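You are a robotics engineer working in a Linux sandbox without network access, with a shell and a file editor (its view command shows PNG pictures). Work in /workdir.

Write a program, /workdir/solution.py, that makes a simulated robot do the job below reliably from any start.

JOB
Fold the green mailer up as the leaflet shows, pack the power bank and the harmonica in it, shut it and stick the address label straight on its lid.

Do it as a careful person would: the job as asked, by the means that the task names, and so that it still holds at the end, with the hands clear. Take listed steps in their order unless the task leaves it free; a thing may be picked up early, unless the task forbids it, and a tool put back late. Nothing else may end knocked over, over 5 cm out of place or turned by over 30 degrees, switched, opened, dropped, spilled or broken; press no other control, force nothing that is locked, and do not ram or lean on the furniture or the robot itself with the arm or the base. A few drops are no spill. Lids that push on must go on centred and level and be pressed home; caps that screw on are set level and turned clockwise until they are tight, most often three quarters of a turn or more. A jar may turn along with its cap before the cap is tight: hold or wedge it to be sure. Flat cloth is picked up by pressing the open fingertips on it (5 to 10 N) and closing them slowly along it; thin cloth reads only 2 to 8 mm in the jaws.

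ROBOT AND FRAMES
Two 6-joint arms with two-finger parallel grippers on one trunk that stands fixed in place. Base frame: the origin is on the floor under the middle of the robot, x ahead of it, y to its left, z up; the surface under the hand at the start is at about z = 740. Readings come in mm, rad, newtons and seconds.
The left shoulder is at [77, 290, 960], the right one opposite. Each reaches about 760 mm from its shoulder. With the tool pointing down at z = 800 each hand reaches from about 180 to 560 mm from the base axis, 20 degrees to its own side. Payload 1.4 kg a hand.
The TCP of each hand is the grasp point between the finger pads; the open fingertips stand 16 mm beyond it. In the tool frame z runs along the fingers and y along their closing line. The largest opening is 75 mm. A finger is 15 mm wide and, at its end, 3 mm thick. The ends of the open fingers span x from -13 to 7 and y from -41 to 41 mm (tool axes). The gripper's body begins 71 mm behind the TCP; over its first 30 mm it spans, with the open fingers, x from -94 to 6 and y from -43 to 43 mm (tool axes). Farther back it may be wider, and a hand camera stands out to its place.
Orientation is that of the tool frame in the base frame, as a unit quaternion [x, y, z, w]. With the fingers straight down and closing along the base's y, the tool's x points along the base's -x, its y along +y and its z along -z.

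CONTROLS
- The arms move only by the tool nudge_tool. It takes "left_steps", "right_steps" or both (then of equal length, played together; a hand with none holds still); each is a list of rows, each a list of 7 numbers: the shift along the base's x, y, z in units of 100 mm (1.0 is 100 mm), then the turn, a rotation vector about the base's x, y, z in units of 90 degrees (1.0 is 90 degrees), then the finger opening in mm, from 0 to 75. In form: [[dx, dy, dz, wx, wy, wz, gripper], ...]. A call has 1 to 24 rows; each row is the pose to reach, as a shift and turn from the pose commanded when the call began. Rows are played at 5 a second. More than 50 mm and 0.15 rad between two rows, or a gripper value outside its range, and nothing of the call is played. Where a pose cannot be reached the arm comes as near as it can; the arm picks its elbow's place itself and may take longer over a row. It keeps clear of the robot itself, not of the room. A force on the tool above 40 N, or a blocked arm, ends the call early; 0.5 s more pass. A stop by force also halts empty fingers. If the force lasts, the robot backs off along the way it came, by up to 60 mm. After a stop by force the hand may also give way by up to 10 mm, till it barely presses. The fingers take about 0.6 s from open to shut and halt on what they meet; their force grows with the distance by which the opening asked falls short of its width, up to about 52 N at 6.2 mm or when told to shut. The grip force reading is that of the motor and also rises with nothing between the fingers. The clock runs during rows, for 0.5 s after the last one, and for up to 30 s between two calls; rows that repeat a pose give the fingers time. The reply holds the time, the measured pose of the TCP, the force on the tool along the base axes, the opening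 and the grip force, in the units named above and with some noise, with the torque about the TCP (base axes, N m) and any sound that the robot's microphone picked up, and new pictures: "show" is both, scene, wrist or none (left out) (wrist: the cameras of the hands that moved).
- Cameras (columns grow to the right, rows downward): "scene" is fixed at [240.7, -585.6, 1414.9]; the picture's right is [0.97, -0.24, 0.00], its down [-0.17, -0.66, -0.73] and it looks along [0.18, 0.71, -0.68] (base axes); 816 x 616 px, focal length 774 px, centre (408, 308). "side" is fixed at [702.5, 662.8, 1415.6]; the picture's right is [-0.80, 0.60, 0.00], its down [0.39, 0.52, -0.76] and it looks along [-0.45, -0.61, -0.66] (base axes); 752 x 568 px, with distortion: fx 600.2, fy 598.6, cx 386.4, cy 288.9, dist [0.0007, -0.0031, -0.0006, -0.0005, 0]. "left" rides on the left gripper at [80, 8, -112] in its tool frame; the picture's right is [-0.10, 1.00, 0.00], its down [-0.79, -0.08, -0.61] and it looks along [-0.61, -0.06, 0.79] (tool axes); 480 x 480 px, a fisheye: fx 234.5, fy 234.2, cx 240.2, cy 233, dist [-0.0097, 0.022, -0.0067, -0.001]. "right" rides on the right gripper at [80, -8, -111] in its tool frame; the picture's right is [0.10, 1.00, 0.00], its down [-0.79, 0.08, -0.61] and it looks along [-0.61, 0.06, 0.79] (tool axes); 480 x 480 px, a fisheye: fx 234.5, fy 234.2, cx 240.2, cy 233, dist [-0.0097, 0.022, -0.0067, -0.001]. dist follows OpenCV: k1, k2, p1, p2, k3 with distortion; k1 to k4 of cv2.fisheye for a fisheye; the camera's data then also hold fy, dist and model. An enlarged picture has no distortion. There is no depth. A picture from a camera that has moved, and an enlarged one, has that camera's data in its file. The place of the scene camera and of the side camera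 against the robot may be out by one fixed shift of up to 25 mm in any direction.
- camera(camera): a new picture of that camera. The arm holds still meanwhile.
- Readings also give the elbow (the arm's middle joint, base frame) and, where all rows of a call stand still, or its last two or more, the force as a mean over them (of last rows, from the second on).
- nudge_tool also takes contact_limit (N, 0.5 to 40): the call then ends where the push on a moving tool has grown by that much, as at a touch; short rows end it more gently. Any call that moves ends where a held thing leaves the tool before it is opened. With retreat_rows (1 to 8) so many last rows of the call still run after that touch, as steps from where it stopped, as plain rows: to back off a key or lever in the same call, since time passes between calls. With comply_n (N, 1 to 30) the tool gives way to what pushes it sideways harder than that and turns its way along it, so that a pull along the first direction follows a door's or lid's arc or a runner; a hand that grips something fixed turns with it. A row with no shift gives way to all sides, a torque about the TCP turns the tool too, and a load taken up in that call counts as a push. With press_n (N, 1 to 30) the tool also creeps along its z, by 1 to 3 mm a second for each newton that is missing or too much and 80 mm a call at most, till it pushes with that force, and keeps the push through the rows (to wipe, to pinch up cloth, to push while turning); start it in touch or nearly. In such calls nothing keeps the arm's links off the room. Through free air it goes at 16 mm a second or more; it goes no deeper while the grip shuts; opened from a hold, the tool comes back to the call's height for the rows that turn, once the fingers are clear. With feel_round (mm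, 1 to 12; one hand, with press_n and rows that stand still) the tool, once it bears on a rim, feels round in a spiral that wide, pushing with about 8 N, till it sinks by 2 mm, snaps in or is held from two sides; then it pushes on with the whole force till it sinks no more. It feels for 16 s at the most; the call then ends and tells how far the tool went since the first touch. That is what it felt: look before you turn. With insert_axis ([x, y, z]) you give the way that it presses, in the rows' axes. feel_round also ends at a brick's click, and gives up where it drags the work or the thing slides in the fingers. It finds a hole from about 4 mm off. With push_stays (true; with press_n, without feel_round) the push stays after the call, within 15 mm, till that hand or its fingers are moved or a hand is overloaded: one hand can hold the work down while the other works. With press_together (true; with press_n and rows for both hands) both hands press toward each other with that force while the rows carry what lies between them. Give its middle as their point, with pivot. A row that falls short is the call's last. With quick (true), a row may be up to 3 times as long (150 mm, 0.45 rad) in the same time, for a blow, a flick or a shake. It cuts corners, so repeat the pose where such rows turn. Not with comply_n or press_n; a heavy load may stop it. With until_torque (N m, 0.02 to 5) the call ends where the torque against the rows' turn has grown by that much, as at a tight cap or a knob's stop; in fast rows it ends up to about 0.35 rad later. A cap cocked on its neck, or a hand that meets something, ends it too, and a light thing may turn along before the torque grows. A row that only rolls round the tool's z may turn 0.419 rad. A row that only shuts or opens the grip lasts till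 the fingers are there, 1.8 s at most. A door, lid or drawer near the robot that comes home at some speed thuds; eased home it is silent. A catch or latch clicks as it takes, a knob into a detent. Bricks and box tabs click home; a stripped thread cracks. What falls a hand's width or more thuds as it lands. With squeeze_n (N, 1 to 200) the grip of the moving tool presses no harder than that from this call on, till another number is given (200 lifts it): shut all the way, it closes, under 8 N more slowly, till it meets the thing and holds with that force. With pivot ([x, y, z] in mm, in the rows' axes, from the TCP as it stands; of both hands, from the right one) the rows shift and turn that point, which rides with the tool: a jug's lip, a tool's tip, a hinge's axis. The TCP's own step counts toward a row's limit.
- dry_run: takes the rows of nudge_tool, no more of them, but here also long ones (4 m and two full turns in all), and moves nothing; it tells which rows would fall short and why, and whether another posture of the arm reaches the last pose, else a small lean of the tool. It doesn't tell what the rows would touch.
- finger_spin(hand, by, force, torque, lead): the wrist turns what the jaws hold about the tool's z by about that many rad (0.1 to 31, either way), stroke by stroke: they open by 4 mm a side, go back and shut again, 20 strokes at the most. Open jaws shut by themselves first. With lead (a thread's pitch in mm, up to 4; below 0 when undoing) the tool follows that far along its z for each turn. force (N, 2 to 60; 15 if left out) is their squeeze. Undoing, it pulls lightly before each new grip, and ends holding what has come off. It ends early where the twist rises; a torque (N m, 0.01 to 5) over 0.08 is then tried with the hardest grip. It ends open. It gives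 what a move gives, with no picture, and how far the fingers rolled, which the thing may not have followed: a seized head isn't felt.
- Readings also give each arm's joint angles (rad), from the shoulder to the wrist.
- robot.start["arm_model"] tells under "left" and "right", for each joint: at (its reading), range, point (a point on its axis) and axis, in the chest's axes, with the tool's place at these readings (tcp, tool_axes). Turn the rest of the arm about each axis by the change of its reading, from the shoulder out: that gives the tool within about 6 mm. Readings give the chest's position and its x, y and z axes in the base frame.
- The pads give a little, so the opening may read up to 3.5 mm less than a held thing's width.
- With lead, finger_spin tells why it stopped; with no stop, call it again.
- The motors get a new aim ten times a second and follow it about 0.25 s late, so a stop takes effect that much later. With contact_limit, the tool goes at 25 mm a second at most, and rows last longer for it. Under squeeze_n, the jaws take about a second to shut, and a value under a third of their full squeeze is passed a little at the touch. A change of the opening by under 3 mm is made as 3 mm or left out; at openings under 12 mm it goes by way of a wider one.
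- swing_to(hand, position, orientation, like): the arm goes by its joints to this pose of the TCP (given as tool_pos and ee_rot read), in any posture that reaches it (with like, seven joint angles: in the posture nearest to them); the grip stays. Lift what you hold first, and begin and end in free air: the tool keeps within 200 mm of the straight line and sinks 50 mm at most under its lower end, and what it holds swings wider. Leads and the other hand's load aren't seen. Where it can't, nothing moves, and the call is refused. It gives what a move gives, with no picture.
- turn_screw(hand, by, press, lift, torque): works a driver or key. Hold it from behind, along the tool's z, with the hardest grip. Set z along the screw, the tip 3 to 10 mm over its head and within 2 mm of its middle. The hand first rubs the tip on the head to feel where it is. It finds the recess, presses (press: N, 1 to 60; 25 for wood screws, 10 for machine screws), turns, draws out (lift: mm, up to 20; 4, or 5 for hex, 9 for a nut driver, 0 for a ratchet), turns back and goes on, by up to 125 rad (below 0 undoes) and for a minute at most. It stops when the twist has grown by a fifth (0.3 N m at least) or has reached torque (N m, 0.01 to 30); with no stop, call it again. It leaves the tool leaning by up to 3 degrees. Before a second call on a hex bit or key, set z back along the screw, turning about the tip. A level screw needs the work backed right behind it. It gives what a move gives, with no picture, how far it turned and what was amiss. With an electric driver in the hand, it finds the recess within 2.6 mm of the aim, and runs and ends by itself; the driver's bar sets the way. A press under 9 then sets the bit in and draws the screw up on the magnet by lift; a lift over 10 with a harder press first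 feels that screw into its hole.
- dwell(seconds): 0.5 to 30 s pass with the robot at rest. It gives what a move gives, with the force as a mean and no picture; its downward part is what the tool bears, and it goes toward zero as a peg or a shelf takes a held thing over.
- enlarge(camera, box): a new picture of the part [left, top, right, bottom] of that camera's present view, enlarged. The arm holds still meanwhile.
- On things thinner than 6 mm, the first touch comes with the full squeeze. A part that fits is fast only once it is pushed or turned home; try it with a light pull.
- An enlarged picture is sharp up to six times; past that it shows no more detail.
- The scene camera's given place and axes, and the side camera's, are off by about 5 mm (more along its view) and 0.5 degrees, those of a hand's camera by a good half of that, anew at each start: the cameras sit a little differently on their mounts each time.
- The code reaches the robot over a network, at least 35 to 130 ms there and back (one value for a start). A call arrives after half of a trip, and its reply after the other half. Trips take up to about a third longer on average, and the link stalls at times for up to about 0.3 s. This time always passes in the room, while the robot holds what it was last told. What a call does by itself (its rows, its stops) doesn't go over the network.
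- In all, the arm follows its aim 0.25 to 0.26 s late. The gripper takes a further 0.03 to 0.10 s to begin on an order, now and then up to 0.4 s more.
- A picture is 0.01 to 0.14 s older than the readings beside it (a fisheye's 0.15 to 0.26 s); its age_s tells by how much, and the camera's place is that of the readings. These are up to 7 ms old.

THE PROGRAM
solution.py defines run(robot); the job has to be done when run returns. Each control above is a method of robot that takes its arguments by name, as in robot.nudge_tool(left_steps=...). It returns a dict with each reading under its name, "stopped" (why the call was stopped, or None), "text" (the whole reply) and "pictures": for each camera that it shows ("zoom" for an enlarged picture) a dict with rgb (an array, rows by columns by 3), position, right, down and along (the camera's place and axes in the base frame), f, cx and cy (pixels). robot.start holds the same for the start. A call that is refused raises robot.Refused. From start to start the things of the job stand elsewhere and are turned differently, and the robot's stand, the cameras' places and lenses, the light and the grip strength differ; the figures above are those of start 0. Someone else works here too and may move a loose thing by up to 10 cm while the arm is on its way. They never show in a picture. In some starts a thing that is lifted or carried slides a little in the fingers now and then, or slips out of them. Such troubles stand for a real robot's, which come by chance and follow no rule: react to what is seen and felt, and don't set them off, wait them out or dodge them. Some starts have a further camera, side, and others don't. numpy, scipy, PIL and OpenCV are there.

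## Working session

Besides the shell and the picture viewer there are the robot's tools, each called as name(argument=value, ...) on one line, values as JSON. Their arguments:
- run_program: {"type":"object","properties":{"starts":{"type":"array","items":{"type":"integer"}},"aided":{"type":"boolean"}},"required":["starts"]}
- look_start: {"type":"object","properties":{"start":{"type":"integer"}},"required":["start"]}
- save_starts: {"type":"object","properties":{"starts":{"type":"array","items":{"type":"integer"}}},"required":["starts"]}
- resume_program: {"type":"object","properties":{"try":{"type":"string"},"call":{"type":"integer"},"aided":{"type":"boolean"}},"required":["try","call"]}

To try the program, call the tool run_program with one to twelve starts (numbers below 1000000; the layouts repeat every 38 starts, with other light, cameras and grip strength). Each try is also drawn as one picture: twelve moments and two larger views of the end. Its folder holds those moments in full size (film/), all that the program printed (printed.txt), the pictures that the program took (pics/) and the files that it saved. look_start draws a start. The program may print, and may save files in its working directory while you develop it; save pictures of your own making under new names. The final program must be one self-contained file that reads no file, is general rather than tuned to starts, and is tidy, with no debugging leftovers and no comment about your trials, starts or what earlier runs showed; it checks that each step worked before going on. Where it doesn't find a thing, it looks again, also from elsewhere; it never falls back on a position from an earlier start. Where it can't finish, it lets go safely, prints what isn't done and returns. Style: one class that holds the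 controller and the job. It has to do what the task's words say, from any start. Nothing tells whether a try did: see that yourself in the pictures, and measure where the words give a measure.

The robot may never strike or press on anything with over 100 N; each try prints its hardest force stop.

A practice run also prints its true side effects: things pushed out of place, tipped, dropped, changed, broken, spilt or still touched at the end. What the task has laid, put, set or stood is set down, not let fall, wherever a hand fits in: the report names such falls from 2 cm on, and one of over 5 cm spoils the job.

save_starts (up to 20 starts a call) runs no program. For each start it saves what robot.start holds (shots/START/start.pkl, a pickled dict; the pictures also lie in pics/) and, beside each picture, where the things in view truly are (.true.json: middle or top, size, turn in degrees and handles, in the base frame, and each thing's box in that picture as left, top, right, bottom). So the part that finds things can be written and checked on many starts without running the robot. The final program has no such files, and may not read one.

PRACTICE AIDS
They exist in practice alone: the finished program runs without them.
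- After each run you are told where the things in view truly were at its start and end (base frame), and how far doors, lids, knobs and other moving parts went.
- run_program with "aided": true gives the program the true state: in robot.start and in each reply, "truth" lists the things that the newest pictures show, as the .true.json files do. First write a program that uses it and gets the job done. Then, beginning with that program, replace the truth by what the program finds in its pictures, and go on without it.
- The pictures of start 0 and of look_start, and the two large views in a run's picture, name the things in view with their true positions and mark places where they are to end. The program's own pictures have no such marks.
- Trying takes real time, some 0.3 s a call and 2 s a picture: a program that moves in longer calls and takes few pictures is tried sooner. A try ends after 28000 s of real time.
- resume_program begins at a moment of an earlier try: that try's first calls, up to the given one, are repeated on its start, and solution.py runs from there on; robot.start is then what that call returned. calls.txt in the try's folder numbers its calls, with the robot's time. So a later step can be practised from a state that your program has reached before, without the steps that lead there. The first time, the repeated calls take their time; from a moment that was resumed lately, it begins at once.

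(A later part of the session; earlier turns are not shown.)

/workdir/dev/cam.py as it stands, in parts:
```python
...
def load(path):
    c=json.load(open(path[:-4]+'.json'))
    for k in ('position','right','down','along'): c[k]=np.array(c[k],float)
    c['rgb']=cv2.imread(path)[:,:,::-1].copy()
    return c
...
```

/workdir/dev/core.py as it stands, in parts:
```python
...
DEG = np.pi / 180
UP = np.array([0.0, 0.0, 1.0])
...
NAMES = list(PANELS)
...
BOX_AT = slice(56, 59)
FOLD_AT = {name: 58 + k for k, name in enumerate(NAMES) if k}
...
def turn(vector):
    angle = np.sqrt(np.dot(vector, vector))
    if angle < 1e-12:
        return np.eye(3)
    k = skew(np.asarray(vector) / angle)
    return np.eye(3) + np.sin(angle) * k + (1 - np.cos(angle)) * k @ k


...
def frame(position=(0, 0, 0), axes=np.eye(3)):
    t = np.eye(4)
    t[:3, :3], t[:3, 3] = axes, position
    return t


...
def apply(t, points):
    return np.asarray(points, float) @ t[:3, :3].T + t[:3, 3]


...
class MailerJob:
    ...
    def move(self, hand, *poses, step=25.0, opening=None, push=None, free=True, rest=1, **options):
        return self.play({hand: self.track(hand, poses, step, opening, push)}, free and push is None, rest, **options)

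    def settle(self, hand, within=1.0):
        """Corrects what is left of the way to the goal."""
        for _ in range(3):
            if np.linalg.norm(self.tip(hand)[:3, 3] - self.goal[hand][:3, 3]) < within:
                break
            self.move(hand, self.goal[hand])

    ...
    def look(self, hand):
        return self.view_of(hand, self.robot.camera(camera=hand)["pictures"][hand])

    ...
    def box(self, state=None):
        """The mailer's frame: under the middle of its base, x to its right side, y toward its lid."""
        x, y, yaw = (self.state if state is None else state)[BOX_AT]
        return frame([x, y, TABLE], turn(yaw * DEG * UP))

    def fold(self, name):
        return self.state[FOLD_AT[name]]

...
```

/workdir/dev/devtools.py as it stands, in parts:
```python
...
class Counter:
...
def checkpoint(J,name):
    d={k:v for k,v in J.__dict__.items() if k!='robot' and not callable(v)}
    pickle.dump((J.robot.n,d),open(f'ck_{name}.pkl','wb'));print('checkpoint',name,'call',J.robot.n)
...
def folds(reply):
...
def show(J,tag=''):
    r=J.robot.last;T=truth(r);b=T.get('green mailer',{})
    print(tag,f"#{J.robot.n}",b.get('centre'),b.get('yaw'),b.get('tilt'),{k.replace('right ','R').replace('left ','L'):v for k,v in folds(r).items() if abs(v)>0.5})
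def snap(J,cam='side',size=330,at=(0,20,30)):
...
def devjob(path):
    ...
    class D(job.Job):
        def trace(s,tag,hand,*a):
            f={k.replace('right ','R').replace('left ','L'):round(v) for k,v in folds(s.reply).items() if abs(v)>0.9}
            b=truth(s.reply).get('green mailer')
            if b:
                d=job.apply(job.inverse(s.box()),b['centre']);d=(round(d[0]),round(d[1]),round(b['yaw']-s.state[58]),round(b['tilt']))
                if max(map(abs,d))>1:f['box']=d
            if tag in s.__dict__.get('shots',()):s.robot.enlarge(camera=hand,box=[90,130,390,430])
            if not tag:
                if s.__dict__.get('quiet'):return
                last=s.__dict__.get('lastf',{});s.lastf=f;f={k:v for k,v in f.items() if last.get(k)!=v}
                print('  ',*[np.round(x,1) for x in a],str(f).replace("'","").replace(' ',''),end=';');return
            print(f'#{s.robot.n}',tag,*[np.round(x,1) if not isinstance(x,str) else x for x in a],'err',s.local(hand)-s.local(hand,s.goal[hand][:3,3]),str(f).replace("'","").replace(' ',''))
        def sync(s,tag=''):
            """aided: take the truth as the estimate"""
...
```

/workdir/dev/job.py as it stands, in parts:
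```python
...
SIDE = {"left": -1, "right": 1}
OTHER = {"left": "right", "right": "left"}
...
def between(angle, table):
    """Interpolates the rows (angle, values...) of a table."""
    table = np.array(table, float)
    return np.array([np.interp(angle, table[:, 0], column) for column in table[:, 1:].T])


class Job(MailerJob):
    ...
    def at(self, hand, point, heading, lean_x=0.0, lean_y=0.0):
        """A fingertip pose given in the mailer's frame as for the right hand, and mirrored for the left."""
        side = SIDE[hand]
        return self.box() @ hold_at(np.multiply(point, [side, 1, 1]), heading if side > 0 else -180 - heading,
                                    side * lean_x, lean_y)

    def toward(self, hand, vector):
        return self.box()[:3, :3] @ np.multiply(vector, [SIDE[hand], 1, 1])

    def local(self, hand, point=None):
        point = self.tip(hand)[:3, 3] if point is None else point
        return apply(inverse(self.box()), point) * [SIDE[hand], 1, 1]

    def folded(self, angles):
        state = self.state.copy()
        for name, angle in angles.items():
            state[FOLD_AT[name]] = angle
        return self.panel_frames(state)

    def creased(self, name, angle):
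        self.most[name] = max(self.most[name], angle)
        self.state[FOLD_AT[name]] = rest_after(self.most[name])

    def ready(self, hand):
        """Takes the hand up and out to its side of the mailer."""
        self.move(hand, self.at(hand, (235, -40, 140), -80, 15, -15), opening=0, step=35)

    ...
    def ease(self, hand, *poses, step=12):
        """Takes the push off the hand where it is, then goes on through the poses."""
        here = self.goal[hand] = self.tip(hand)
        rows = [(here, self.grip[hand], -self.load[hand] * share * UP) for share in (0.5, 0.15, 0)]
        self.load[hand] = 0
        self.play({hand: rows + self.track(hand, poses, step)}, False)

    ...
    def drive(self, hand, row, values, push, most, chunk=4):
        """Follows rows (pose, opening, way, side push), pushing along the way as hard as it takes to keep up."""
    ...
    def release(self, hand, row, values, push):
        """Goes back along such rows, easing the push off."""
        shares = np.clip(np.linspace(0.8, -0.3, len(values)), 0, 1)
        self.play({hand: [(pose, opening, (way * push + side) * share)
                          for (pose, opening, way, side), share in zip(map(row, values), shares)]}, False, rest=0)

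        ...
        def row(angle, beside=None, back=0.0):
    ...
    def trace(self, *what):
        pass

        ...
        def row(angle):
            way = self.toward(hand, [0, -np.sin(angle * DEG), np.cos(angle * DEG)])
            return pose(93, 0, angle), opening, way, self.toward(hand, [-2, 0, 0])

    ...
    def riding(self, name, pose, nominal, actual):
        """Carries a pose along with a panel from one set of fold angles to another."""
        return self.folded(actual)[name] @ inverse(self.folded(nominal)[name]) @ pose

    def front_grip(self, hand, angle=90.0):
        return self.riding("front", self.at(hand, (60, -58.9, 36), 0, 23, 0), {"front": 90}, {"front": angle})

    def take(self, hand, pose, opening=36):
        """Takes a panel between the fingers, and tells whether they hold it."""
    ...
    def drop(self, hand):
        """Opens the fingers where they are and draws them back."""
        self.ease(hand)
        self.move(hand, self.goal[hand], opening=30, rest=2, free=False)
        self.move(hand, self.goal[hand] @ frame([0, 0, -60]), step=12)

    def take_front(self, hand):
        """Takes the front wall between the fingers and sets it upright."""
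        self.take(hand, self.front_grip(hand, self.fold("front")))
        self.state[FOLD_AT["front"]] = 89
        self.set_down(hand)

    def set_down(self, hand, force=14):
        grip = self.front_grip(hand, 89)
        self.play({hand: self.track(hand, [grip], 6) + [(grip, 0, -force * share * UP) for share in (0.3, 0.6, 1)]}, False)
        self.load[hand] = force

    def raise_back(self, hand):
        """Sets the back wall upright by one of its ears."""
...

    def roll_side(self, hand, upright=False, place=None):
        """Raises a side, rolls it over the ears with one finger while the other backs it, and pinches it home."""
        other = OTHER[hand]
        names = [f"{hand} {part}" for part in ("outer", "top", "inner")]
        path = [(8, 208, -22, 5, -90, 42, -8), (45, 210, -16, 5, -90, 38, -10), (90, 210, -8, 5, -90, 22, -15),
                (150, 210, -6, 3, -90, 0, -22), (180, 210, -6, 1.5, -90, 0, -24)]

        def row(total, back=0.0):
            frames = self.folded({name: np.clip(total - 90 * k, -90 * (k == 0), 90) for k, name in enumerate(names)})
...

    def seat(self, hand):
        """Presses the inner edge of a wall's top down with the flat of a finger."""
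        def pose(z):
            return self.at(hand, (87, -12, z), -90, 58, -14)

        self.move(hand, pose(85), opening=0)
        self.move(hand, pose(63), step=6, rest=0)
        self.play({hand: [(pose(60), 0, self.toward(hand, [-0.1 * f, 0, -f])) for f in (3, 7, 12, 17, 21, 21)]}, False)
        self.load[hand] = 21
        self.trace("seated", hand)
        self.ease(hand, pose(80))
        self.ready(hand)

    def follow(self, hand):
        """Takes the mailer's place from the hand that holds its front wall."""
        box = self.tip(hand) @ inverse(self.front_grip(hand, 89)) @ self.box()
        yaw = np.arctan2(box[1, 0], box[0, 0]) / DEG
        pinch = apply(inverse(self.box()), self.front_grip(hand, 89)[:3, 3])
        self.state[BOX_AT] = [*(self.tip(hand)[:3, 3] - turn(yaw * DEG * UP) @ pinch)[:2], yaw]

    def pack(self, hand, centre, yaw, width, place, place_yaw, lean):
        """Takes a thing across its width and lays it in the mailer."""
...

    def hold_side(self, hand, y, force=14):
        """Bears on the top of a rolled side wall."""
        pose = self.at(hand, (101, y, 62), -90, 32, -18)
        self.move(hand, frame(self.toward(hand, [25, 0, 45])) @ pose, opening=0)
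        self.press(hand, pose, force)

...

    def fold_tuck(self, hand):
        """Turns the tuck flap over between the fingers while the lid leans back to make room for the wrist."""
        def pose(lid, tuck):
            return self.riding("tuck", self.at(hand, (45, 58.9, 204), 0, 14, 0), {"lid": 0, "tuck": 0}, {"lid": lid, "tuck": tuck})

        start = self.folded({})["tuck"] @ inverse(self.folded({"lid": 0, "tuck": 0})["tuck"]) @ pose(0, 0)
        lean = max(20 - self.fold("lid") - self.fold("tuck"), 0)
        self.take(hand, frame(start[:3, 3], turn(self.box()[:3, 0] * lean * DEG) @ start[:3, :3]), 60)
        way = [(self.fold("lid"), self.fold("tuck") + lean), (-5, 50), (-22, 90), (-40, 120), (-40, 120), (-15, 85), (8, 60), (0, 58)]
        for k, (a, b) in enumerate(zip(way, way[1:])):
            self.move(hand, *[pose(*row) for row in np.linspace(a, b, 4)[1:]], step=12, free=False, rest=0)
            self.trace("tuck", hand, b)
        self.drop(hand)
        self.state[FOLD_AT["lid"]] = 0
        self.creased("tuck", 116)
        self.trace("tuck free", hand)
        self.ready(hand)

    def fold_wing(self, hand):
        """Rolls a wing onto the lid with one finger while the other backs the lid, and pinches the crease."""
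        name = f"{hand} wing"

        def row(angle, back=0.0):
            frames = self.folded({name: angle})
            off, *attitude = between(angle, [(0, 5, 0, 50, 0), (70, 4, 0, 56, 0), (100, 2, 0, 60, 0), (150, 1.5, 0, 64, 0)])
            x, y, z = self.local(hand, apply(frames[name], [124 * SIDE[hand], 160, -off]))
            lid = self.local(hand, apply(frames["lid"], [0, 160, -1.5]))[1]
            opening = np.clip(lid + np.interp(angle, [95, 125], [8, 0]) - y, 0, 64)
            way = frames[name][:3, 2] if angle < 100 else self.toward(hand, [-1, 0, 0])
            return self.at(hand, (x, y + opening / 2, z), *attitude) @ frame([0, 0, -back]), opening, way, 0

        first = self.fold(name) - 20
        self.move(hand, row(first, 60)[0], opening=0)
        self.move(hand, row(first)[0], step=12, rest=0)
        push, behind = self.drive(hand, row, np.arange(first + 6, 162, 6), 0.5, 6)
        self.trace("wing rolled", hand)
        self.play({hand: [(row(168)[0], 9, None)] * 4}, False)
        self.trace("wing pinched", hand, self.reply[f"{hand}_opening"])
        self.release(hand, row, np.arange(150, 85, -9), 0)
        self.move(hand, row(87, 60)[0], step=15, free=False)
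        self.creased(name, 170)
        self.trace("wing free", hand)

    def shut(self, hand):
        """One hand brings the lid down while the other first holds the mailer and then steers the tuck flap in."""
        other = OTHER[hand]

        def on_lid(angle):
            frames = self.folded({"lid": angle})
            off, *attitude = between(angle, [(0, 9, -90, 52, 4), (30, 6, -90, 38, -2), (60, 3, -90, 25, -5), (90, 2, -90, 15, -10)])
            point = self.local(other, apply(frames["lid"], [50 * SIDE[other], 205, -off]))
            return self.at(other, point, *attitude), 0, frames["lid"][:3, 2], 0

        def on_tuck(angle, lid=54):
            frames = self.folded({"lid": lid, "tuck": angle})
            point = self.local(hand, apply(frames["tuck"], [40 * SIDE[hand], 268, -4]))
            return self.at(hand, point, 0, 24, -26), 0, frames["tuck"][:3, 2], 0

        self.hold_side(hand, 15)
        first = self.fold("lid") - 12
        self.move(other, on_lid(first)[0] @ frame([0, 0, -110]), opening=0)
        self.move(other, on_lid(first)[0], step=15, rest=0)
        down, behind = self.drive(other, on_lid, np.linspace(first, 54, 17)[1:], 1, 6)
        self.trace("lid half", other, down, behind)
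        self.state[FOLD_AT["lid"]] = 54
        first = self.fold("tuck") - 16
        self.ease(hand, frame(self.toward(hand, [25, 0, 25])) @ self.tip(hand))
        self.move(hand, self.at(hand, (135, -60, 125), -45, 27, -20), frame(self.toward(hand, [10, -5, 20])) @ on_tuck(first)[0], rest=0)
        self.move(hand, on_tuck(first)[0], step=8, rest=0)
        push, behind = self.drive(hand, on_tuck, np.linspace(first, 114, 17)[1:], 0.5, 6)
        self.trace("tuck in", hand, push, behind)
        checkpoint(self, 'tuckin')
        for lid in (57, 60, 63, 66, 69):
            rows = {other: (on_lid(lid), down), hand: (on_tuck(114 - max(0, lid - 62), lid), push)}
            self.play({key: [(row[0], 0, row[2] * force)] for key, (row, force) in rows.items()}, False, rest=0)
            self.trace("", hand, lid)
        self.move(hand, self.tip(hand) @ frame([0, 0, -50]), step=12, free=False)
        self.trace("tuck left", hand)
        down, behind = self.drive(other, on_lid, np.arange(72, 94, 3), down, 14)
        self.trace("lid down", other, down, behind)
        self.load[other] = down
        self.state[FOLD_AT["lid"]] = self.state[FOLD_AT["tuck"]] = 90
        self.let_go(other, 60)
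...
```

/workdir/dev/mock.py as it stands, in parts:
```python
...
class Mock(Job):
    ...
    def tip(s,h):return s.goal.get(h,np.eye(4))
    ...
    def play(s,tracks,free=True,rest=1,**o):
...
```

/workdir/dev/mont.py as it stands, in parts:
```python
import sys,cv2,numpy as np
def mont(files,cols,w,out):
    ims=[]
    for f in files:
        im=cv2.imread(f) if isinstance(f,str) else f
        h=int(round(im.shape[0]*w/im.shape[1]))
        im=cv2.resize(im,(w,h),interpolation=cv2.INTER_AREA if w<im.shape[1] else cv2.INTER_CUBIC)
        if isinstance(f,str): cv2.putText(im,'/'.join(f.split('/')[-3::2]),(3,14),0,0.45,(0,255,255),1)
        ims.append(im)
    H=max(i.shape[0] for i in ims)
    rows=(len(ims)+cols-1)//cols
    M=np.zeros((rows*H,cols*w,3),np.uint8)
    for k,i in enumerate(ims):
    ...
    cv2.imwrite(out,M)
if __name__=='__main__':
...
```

View /workdir/view/a.png

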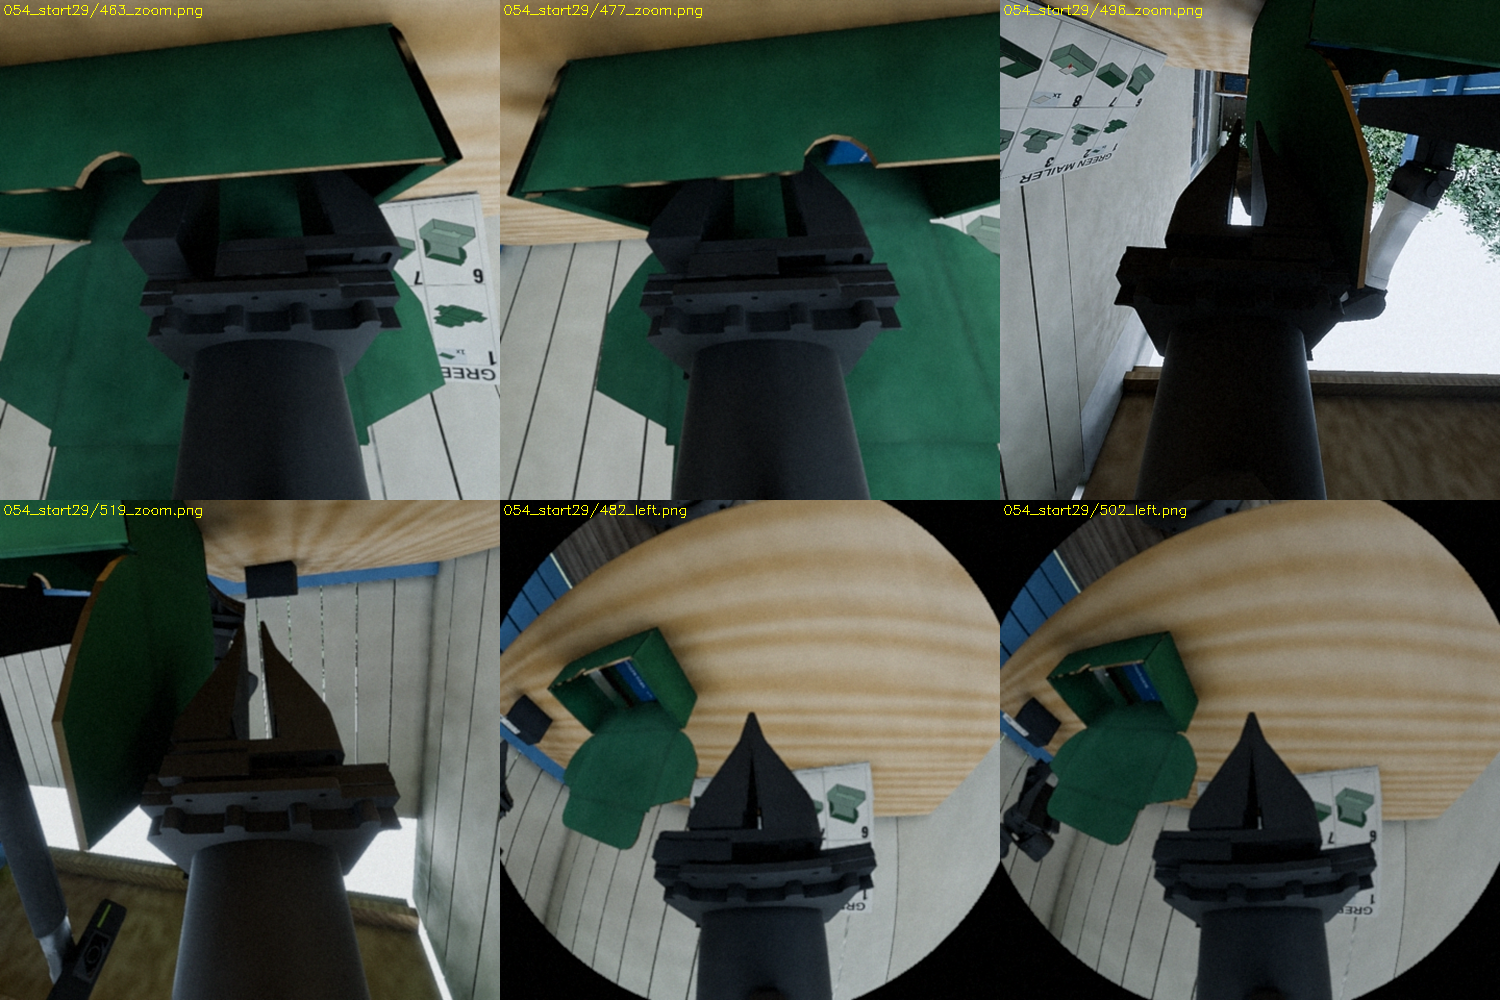

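```bash
cd /workdir; python3 - <<'E'
import cv2,sys
sys.path.insert(0,'dev')
from mont import mont
ims=[cv2.imread(f'runs/054_start29/film/{n}.png') for n in('07_793s','08_836s','09_881s')]
print(ims[0].shape);h,w=ims[0].shape[:2]
mont([i[int(h*.15):int(h*.85),int(w*.3):int(w*.8)] for i in ims],3,480,'view/a.png')
E
```

```text
(400, 640, 3)
```

View /workdir/view/a.png

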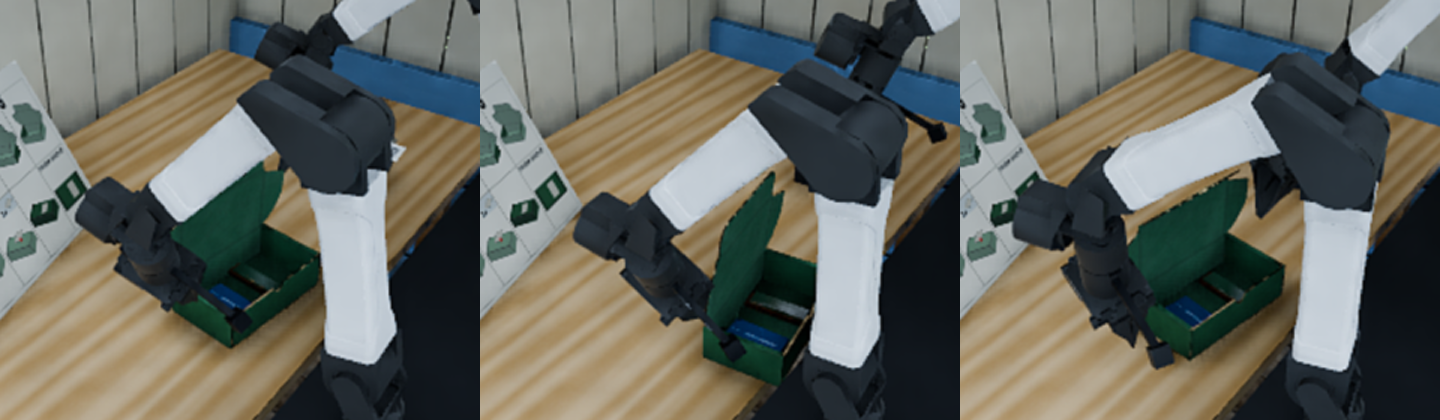

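```bash
cd /workdir/dev; python3 - <<'E'
s=open('job.py').read()
a=s.index('    def hold_side(');b=s.index('    def fold_wing(')
s=s[:a]+'''    def fold_tuck(self, hand):
        """Turns the tuck flap over between the fingers while the lid leans back to make room for the wrist."""
        def pose(lid, tuck):
            return self.riding("tuck", self.at(hand, (55, 58.9, 204), 0, 25, 0), {"lid": 0, "tuck": 0}, {"lid": lid, "tuck": tuck})

        start = pose(self.fold("lid"), self.fold("tuck"))
        lean = max(22 - self.fold("lid") - self.fold("tuck"), 0)
        self.take(hand, frame(start[:3, 3], turn(self.box()[:3, 0] * lean * DEG) @ start[:3, :3]), 60)
        way = [(self.fold("lid"), self.fold("tuck") + lean, 0), (-5, 50, 2), (-22, 88, 4), (-40, 118, 4.5), (-40, 118, 4.5),
               (-15, 85, 0), (10, 60, -1), (0, 58, 0)]
        for a, b in zip(way, way[1:]):
            rows = [(pose(lid, tuck), 0, self.folded({"lid": lid})["lid"][:3, 1:3] @ [-1.5, -push])
                    for lid, tuck, push in np.linspace(a, b, 6)[1:]]
            self.play({hand: rows}, False, rest=0)
            self.trace("tuck", hand, b)
        self.drop(hand)
        self.state[FOLD_AT["lid"]] = 0
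        self.creased("tuck", 116)
        self.trace("tuck free", hand)

'''+s[b:]
s=s.replace('''self.at(hand, (60, -58.9, 36), 0, 23, 0), {"front": 90}''','''self.at(hand, *((((62, -58.9, 42), 0, 38, 0)) if self.fold("right outer") > 80 and self.fold("left outer") > 80 else ((60, -58.9, 36), 0, 23, 0))), {"front": 90}''')
a=s.index('    def shut(');b=s.index('        first = self.fold("tuck") - 16')
s=s[:a]+'''    def shut(self, hand):
        """One hand brings the lid down while the other first holds the mailer and then steers the tuck flap in."""
        other = OTHER[hand]

        def on_lid(angle):
            frames = self.folded({"lid": angle})
            x, y, off, *attitude = between(angle, [(0, 40, 214, 9, -90, 52, 4), (27, 30, 212, 6, -90, 40, -2), (54, 25, 194, 3, -90, 32, -3),
                                                   (70, 25, 194, 3, -90, 28, -5), (90, 15, 200, 2, -90, 20, -10)])
            point = self.local(other, apply(frames["lid"], [x * SIDE[other], y, -off]))
            return self.at(other, point, *attitude), 0, frames["lid"][:3, 2], -frames["lid"][:3, 1] * np.interp(angle, [15, 27, 70, 90], [0, 2, 2, 0])

        def on_tuck(angle, lid=54):
            frames = self.folded({"lid": lid, "tuck": angle})
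            point = self.local(hand, apply(frames["tuck"], [28 * SIDE[hand], 268, -4]))
            return self.at(hand, point, 0, 30, -26), 0, frames["tuck"][:3, 2], 0

        first = self.fold("lid") - 12
        self.move(other, self.at(other, (190, 20, 190), -90, 45, -5), on_lid(first)[0] @ frame([0, 0, -100]), opening=0)
        self.move(other, on_lid(first)[0], step=15, rest=0)
        down, behind = self.drive(other, on_lid, np.linspace(first, 26, 9)[1:], 1, 6)
        self.trace("lid started", other, down, behind)
        self.drop(hand)
        self.move(hand, frame(self.toward(hand, [55, -15, 0])) @ self.goal[hand], opening=0, rest=0)
        self.trace("let go", hand)
        down, behind = self.drive(other, on_lid, np.linspace(26, 54, 9)[1:], down, 6)
        self.trace("lid half", other, down, behind)
        self.state[FOLD_AT["lid"]] = 54
'''+s[b:]
s=s.replace('''        self.ease(hand, frame(self.toward(hand, [25, 0, 25])) @ self.tip(hand))
        self.move(hand, self.at(hand, (135, -60, 125), -45, 27, -20), frame(self.toward(hand, [10, -5, 20])) @ on_tuck(first)[0], rest=0)''','''        self.move(hand, self.at(hand, (125, -85, 135), 0, 30, -20), frame(self.toward(hand, [10, -5, 15])) @ on_tuck(first)[0], rest=0)''')
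s=s.replace('''{key: [(row[0], 0, row[2] * force)] for''','''{key: [(row[0], 0, row[2] * force + row[3])] for''')
open('job.py','w').write(s)
E
cat > m1.py <<'E'
from mock import *
import job;job.checkpoint=lambda *a:0
for x,y in((387,70),):
    print(x);J=Mock(x,y);J.reply=dict(J.reply,text='')
    class R:
        def dwell(s,**k):pass
    J.robot=R()
    for n in NAMES[1:]:J.state[FOLD_AT[n]]=0 if n in('lid','tuck') or 'wing' in n else 90
    J.take_front('right');J.fold_wing('left');J.drop('right');J.ready('right');J.ready('left')
    J.take_front('left');J.fold_wing('right');J.ready('right');J.fold_tuck('right')
    J.shut('left')
E
python3 m1.py | grep -v feeder
```

```text
387
  take_front:304/take:292 r:front -1 ([2,4,-28],[62,-59,42])
  fold_wing:490 r:front -1 ([2,4,-28],[229,-30,140])
  fold_wing:491 l:left wing -5 ([-33,-6,-36],[120,75,103])
  fold_wing:492/drive:128 l:lid 3 ([-27,21,-28],[82,46,103])
  fold_wing:492/drive:128 l:lid 0 ([-15,17,-28],[73,47,103])
  fold_wing:492/drive:128 l:tuck 4 ([-48,22,-54],[70,48,103])
  fold_wing:492/drive:128 l:tuck 1 ([-59,19,-62],[63,53,103])
  drop:298/ease:69 r:front -1 ([2,4,-28],[62,-60,42])
  take_front:304/take:292 l:front -1 ([2,-4,-28],[62,-60,42])
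  fold_wing:490 l:front -1 ([2,-4,-28],[229,-30,140])
  fold_wing:491 r:right wing -5 ([-33,6,-36],[120,75,103])
  fold_wing:492/drive:128 r:lid 3 ([-27,-21,-28],[82,46,103])
  fold_wing:492/drive:128 r:lid 0 ([-27,-17,-28],[73,47,103])
  fold_wing:492/drive:128 r:tuck 4 ([-48,-22,-54],[70,48,103])
  fold_wing:492/drive:128 r:tuck 1 ([-59,-19,-62],[63,53,103])
  ready:55 l:front -1 ([2,-4,-28],[154,41,135])
  fold_tuck:463/take:288 l:front -1 ([2,-4,-28],[223,-34,150])
  fold_tuck:463/take:292 r:tuck -2 ([2,-10,-28],[55,59,204])
  fold_tuck:469 r:lid -8 ([-4,-10,-54],[55,103,153])
  fold_tuck:469 r:tuck -8 ([-4,-10,-54],[55,103,153])
  fold_tuck:469 r:right wing -9 ([-4,24,-95],[55,103,153])
  shut:518 l:front -1 ([2,-4,-28],[86,-11,217])
  shut:519 r:lid 0 ([0,-6,-36],[40,88,153])
  shut:519 r:tuck 0 ([2,4,-28],[40,88,153])
  shut:520/drive:128 l:tuck -10 ([-85,36,-95],[32,30,151])
  shut:520/drive:128 l:left wing -5 ([-36,36,-81],[32,30,151])
  shut:522/drop:298 r:lid -4 ([-39,-8,-45],[62,-60,42])
  shut:522/drop:298 r:tuck -10 ([-6,-12,-62],[62,-60,42])
```

```bash
cd /workdir/dev; python3 - <<'E'
s=open('job.py').read()
a=s.index('''        first = self.fold("lid") - 12
        self.move(other, self.at(other, (190''');b=s.index('        self.trace("lid half"')
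s=s[:a]+'''        stop = self.at(hand, (0, -64, 32), 0, 45, -32)
        self.move(hand, frame(self.toward(hand, [40, -25, 50])) @ stop, frame(self.toward(hand, [0, -10, 0])) @ stop, opening=0, rest=0)
        self.move(hand, stop, step=5)
        first = self.fold("lid") - 12
        self.move(other, self.at(other, (190, 20, 170), -90, 45, -5), on_lid(first)[0] @ frame([0, 0, -80]), opening=0)
        self.move(other, on_lid(first)[0], step=15, rest=0)
        down, behind = self.drive(other, on_lid, np.linspace(first, 40, 13)[1:], 1, 6)
        self.trace("lid started", other, down, behind)
        self.move(hand, frame(self.toward(hand, [30, -22, 10])) @ stop, self.at(hand, (125, -90, 80), 0, 35, -24), rest=0)
        self.trace("let go", hand)
        down, behind = self.drive(other, on_lid, np.linspace(40, 54, 5)[1:], down, 6)
'''+s[b:]
s=s.replace('''[(0, 40, 214, 9, -90, 52, 4), (27, 30, 212, 6, -90, 40, -2), (54, 25, 194, 3, -90, 32, -3),''','''[(0, 22, 214, 10, -90, 46, 6), (27, 22, 205, 6, -90, 40, -2), (54, 22, 192, 3, -90, 32, -3),''')
s=s.replace("(70, 25, 194, 3,","(70, 22, 192, 3,").replace("[15, 27, 70, 90], [0, 2, 2, 0]","[0, 10, 70, 90], [0, 2, 2, 0]")
open('job.py','w').write(s)
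E
sed -i "s/J.fold_tuck('right')/J.fold_tuck('right');J.ready('right');J.drop('left')/" m1.py; python3 m1.py | grep -v "feeder\|fold_wing\|:front"
cat > ../solution.py <<'E'
import sys
sys.path.insert(0,'/workdir/dev')
from job import *
from devtools import *
import devtools
def run(robot):
    J=devjob('/workdir/runs/054_start29/ck_h.pkl')(robot)
    J.shots=('wing pinched','tuck in','tuck left');J.quiet=True
    J.take_front('right');J.fold_wing('left');J.drop('right');J.ready('right');J.ready('left');J.look('left');J.sync('w1')
    if J.fold('left wing')<60:return
    J.take_front('left');J.fold_wing('right');J.ready('right');J.look('right');J.sync('w2');checkpoint(J,'i')
    J.fold_tuck('right');J.ready('right');J.drop('left');J.look('right');J.sync('tuck');checkpoint(J,'j')
    if J.fold('tuck')<45:return
    J.shut('left');J.look('left');J.sync('shut');checkpoint(J,'k')
E
python3 - <<'E'
s=open('devtools.py').read()
s=s.replace("if abs(v)>0.9}","if abs(v)>0.9 and not(abs(v-90)<5.5 and k not in('lid','tuck') and 'wing' not in k)}")
s=s.replace("for k,v in folds(r).items() if abs(v)>0.5})","for k,v in folds(r).items() if abs(v)>0.5 and not(abs(v-90)<5.5 and k not in('lid','tuck') and 'wing' not in k)})")
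open('devtools.py','w').write(s)
E
```

```text
387
  fold_tuck:463/take:292 r:tuck -2 ([2,-10,-28],[55,59,204])
  fold_tuck:469 r:lid -8 ([-4,-10,-54],[55,103,153])
  fold_tuck:469 r:tuck -8 ([-4,-10,-54],[55,103,153])
  fold_tuck:469 r:right wing -9 ([-4,24,-95],[55,103,153])
  shut:518 J3 4 ('l',[40,-89,82])
  shut:518 l:platform -33 [0,-74,32]
  shut:522 r:lid 2 ([2,-4,-28],[22,89,152])
  shut:522 r:tuck 2 ([0,-6,-36],[22,89,152])
  shut:523/drive:128 l:tuck 5 ([-53,36,-81],[22,10,125])
  shut:525 r:lid -8 ([-48,-10,-54],[15,-75,37])
  shut:525 r:tuck -12 ([-32,12,-62],[15,-75,37])
  shut:525 r:right wing -4 ([-53,-36,-81],[15,-75,37])
  shut:540 l:tuck -8 ([-2,8,-45],[33,-59,72])
```

resume_program(try="runs/054_start29", call=423, aided=true)

```text
start 29: the program ran to its end; ended at 803 s after 24 calls; force stops 0; side effects: none; picture: runs/055_start29/film.png
truly, at the start (base frame, mm): green mailer middle [404.0, -6.0, 741.0], turned -78.0 degrees; power bank middle [446.0, 327.0, 749.0], turned -57.0 degrees; green mailer inside top [408.0, -6.0, 743.0], turned -78.0 degrees; harmonica middle [325.0, 286.0, 749.0], turned -133.0 degrees; address label middle [359.0, -351.0, 815.0], turned -85.0 degrees; green mailer right front ear middle [345.0, -148.0, 741.0], turned to -0.0 degrees (shut 90.0, open 0.0); green mailer left inner wall middle [364.0, 186.0, 741.0], turned to 0.0 degrees (shut 90.0, open 0.0); green mailer left wall top middle [370.0, 155.0, 741.0], turned to 0.0 degrees (shut 90.0, open 0.0); green mailer front wall middle [318.0, -24.0, 741.0], turned to 0.0 degrees (shut 90.0, open 0.0); green mailer left outer wall middle [377.0, 123.0, 741.0], turned to -0.0 degrees (shut 90.0, open 0.0); green mailer right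 outer wall middle [431.0, -136.0, 741.0], turned to -0.0 degrees (shut 90.0, open 0.0); green mailer right wall top middle [438.0, -168.0, 741.0], turned to 0.0 degrees (shut 90.0, open 0.0); green mailer left back ear middle [463.0, 135.0, 741.0], turned to 0.0 degrees (shut 90.0, open 0.0); green mailer right inner wall middle [445.0, -199.0, 741.0], turned to 0.0 degrees (shut 90.0, open 0.0); green mailer left front ear middle [293.0, 99.0, 741.0], turned to -0.0 degrees (shut 90.0, open 0.0); green mailer right back ear middle [515.0, -112.0, 741.0], turned to 0.0 degrees (shut 90.0, open 0.0)
truly, at the end (base frame, mm): green mailer middle [423.0, 100.0, 741.0], turned -104.0 degrees; power bank middle [429.0, 130.0, 752.0], turned -15.0 degrees; green mailer inside top [426.0, 99.0, 743.0], turned -104.0 degrees; harmonica middle [415.0, 60.0, 752.0], turned 164.0 degrees; address label middle [359.0, -351.0, 815.0], turned -85.0 degrees; green mailer right wall top middle [389.0, -39.0, 787.0], turned to 56.2 degrees (shut 90.0, open 0.0); green mailer left wall top middle [446.0, 198.0, 799.0], turned to 93.7 degrees (shut 90.0, open 0.0); green mailer right inner wall middle [395.0, -13.0, 802.0], turned to 53.4 degrees (shut 90.0, open 0.0); green mailer right lid wing middle [456.0, -24.0, 858.0], turned to -1.9 degrees (shut 90.0, open 0.0); green mailer left outer wall middle [447.0, 201.0, 771.0], turned to 89.5 degrees (shut 90.0, open 0.0); green mailer left inner wall middle [445.0, 194.0, 771.0], turned to 85.6 degrees (shut 90.0, open 0.0); green mailer right outer wall middle [394.0, -20.0, 763.0], turned to 46.0 degrees (shut 90.0, open 0.0); green mailer left lid wing middle [509.0, 196.0, 858.0], turned to -3.2 degrees (shut 90.0, open 0.0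); label feeder middle [400.0, -347.0, 777.0], turned -85.0 degrees; green mailer right front ear middle [367.0, 10.0, 769.0], turned to 88.3 degrees (shut 90.0, open 0.0); green mailer right back ear middle [431.0, -5.0, 769.0], turned to 88.4 degrees (shut 90.0, open 0.0)
truly, parts that move: green mailer right front ear turns from 90 (shut) to 0 (open) degrees: -0 at the start, -0 to 113.5 on the way, 88.3 at the end; green mailer left inner wall turns from 90 (shut) to 0 (open) degrees: 0 at the start, 0 to 110.2 on the way, 85.6 at the end; green mailer left wall top turns from 90 (shut) to 0 (open) degrees: 0 at the start, 0 to 95 on the way, 93.7 at the end; green mailer front wall turns from 90 (shut) to 0 (open) degrees: 0 at the start, 0 to 91.1 on the way, 90.6 at the end; green mailer left outer wall turns from 90 (shut) to 0 (open) degrees: -0 at the start, -0 to 90.3 on the way, 89.5 at the end; green mailer right outer wall turns from 90 (shut) to 0 (open) degrees: -0 at the start, -0 to 90.4 on the way, 46 at the end; green mailer right wall top turns from 90 (shut) to 0 (open) degrees: 0 at the start, 0 to 98.7 on the way, 56.2 at the end; green mailer left back ear turns from 90 (shut) to 0 (open) degrees: 0 at the start, 0 to 89.8 on the way, 89.5 at the end
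#427 taken 0.0 err [-15.3  18.1  22.7] {Rinner:60,Rtop:61,Router:48,Rwing:-2,lid:-1,box:(-46,10,1,0)}
#437 wing rolled err [-2.4  2.7  0.1] {Rfrontear:111,Rinner:64,Rtop:57,Router:50,Lwing:-3,Rbackear:109,box:(-29,35,-15,0)}
#439 wing pinched 9.9 err [-0.9 -1.1  0.0] {Rfrontear:112,Rinner:64,Rtop:57,Router:51,Lwing:-3,Rbackear:110,box:(-29,35,-15,0)}
#441 wing free err [0.2 0.9 0.8] {Rfrontear:113,Rinner:64,Rtop:57,Router:51,Lwing:-3,Rbackear:111,Rwing:-2,box:(-29,35,-15,0)}
w1 #447 [423.0, 100.0, 741.0] -104.0 0 {'Rtop': 56.2, 'Rinner': 53.4, 'Rwing': -1.9, 'Router': 46.0, 'Lwing': -3.2}
```

```bash
cd /workdir; ls runs/055_start29/film runs/055_start29/pics | tr '\n' ' '; for r in 054 055; do sed -n '378,388p' runs/${r}_start29/calls.txt | tr '\n' ';'; echo; done; python3 dev/mont.py view/a.png 4 400 $(ls runs/055_start29/pics/*.png | tail -8)
```

```text
runs/055_start29/film: 00_578s.png 01_609s.png 02_609s.png 03_642s.png 04_677s.png 05_677s.png 06_713s.png 07_713s.png 08_752s.png 09_792s.png 10_792s.png 11_803s.png  runs/055_start29/pics: 483_left.json 483_left.png 499_zoom.json 499_zoom.png 508_left.json 508_left.png 378 679.9 s nudge_tool;379 686.7 s nudge_tool;380 688.3 s nudge_tool;381 689.7 s nudge_tool;382 691.1 s nudge_tool;383 692.3 s nudge_tool;384 694.1 s nudge_tool;385 696.7 s nudge_tool;386 698.1 s nudge_tool;387 700.0 s nudge_tool;388 702.4 s nudge_tool;
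378 680.8 s nudge_tool;379 682.8 s nudge_tool;380 684.4 s nudge_tool;381 685.8 s nudge_tool;382 687.2 s nudge_tool;383 688.4 s nudge_tool;384 690.1 s nudge_tool;385 692.8 s nudge_tool;386 694.1 s nudge_tool;387 696.1 s nudge_tool;388 698.5 s nudge_tool;
```

View /workdir/view/a.png

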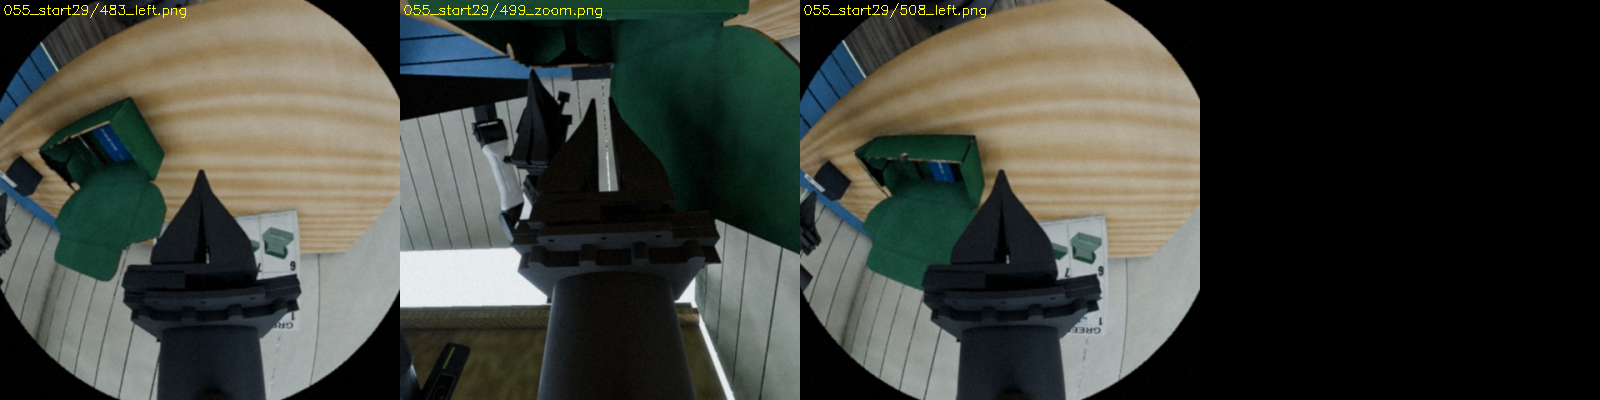

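```bash
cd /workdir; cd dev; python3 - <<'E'
s=open('job.py').read()
a=s.index('    def roll_side(');b=s.index('    def seat(')
s=s[:a]+'''    def side_row(self, hand, total, back=0.0):
        """The row for a side whose three folds add up to the given angle: one finger rolls it, the other backs it."""
        names = [f"{hand} {part}" for part in ("outer", "top", "inner")]
        path = [(8, 208, -22, 5, -90, 42, -8), (45, 210, -16, 5, -90, 38, -10), (90, 210, -8, 5, -90, 22, -15),
                (150, 210, -6, 3, -90, 0, -22), (180, 210, -6, 1.5, -90, 0, -24)]
        frames = self.folded({name: np.clip(total - 90 * k, -90 * (k == 0), 90) for k, name in enumerate(names)})
        x, y, off, *attitude = between(total, path)
        x, y, z = self.local(hand, apply(frames[names[2]], [x * SIDE[hand], y, -off]))
        opening = np.clip(np.interp(total, [185, 205], [113, 105]) - x, 0, 64)
        pose = self.at(hand, (x, y, max(z, 6)), *attitude)
        pose = pose @ frame([0, opening / 2 * np.sign(pose[:3, 1] @ self.toward(hand, [1, 0, 0])), -back])
        way = frames[names[2]][:3, 2] if total < 180 else -UP
        return pose, opening, way, self.toward(hand, [np.interp(total, [170, 200], [0, -1.5]), 0, 0])

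    def start_side(self, hand, upright=False, place=None):
        """Lifts the mailer by its front wall and sets it down with a side flap on the other hand's fingers."""
        other, row = OTHER[hand], functools.partial(self.side_row, hand)
        self.ease(other, frame(UP * 40) @ self.front_grip(other, 89), step=8)
        if place is not None:
            self.state[BOX_AT] = place
            self.move(other, frame(UP * 40) @ self.front_grip(other, 89), step=10, free=False)
        self.trace("box up", other)
        under = row(0)[0]
        outside = frame(self.toward(hand, [30, 0, 0])) @ under
        self.move(hand, frame(UP * 60) @ outside, opening=0)
        self.move(hand, outside, step=12)
        self.settle(hand, 2)
        self.move(hand, under, step=10)
        self.trace("under", hand)
        self.set_down(other)
        self.follow(other)
        self.trace("box down", other)
        first = 6
        if upright:
            push, behind = self.drive(hand, row, np.arange(6, 71, 4), 1.0, 6)
            self.creased(f"{hand} outer", 58)
            first = 16
            self.release(hand, row, np.arange(62, first, -9), push)
            self.move(hand, row(first, 50)[0], frame(UP * 70) @ row(first, 50)[0], step=15, free=False)
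            self.raise_back(hand)
            self.move(hand, frame(UP * 70) @ row(first, 50)[0], row(first, 50)[0], opening=0)
            self.move(hand, row(first)[0], step=12, rest=0)
        return first

    def roll_side(self, hand, first):
        self.drive(hand, functools.partial(self.side_row, hand), np.arange(first, 262, 5), 1.0, 6)
        self.trace("rolled", hand)
        for part in ("outer", "top", "inner"):
            self.state[FOLD_AT[f"{hand} {part}"]] = 90
        self.latch(hand)

    def latch(self, hand):
        """Pinches a rolled wall and draws the fingers down it till its tabs click."""
        def pose(z):
            return self.at(hand, (100, -6, z), -90, 0, -24)

        self.clicks = 0
        self.move(hand, pose(25), opening=14, push=-UP)
        for squeeze in (9, 12, 16):
            self.play({hand: [(pose(25), 0, -UP)] * 5}, False, squeeze_n=200)
            self.trace("pinched", hand, self.reply[f"{hand}_opening"], self.reply["t"])
            self.play({hand: [(pose(21), 0, -force * UP) for force in (2, 4, 8, 12, 16, 16)]}, False, squeeze_n=squeeze)
            self.load[hand] = 16
            self.trace("drawn", hand, self.reply[f"{hand}_grip_force"], self.clicks)
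            if self.clicks < 2:
                self.play({hand: [(pose(18), 0, -force * UP) for force in (19, 23, 23)]}, False)
                self.load[hand] = 23
                self.trace("drawn", hand, self.reply[f"{hand}_grip_force"], self.clicks)
            self.ease(hand)
            if self.clicks >= 2:
                break
            self.move(hand, self.goal[hand], pose(25), opening=13, step=5, free=False)
        self.move(hand, self.goal[hand], opening=30, rest=2, free=False, squeeze_n=200)
        self.move(hand, pose(85), step=15, rest=0)
        self.seat(hand)

'''+s[b:]
s=s.replace("stop = self.at(hand, (0, -64, 32), 0, 45, -32)","stop = self.at(hand, (0, -64, 30), 0, 50, -22)")
s=s.replace("frame(self.toward(hand, [40, -25, 50])) @ stop","frame(self.toward(hand, [60, -15, 45])) @ stop").replace("self.toward(hand, [30, -22, 10])) @ stop, self.at(hand, (125, -90, 80), 0, 35, -24)","self.toward(hand, [45, -16, 0])) @ stop, self.at(hand, (135, -85, 70), 0, 40, -18)")
open('job.py','w').write(s)
E
python3 m1.py | grep "shut"
cat > ../solution.py <<'E'
import sys
sys.path.insert(0,'/workdir/dev')
from job import *
from devtools import *
def run(robot):
    J=devjob('/workdir/runs/054_start29/ck_rightdown.pkl')(robot)
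    J.shots=('wing pinched','tuck in','tuck left');J.quiet=True
    J.roll_side('right',6);J.drop('left');J.ready('left');J.look('left');J.sync('side');checkpoint(J,'g')
    if J.fold('right top')<70:return
    J.pack('left',(446,327),-57,46,(-42,3),-90,27);J.pack('left',(325,286),-133,28,(30,2),-90,27);J.ready('left')
    J.look('left');J.sync('packed');checkpoint(J,'h')
    J.take_front('right');J.fold_wing('left');J.drop('right');J.ready('right');J.ready('left');J.look('left');J.sync('w1')
    if J.fold('left wing')<60:return
    J.take_front('left');J.fold_wing('right');J.ready('right');J.look('right');J.sync('w2');checkpoint(J,'i')
    J.fold_tuck('right');J.ready('right');J.drop('left');J.look('right');J.sync('tuck');checkpoint(J,'j')
    if J.fold('tuck')<45:return
    J.shut('left');J.look('left');J.sync('shut');checkpoint(J,'k')
E
```

```text
  shut:527 l:front 3 ([-2,8,-45],[0,-64,30])
  shut:530 r:lid 2 ([2,-4,-28],[22,89,152])
  shut:530 r:tuck 2 ([0,-6,-36],[22,89,152])
  shut:531/drive:128 l:tuck -9 ([-53,36,-95],[22,10,125])
  shut:533 l:feeder -5 [90,-82,50]
  shut:533 r:lid -8 ([-48,-10,-54],[23,-72,30])
  shut:533 r:tuck -12 ([-32,12,-62],[23,-72,30])
  shut:533 r:right wing -4 ([-53,-36,-81],[23,-72,30])
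```

```bash
cd /workdir/dev; sed -i 's/np.linspace(first, 40, 13)/np.linspace(first, 31, 9)/; s/np.linspace(40, 54, 5)/np.linspace(31, 54, 9)/; s/(0, -64, 30), 0, 50, -22)/(5, -64, 26), 0, 50, -25)/' job.py; python3 m1.py | grep "shut" | grep -v " r:"
```

```text
  shut:526 l:platform -16 [5,-74,26]
  shut:527 l:front 5 ([-4,10,-54],[5,-64,26])
  shut:533 l:feeder -8 [93,-82,48]
  shut:548 l:tuck -8 ([-2,8,-45],[33,-59,72])
```

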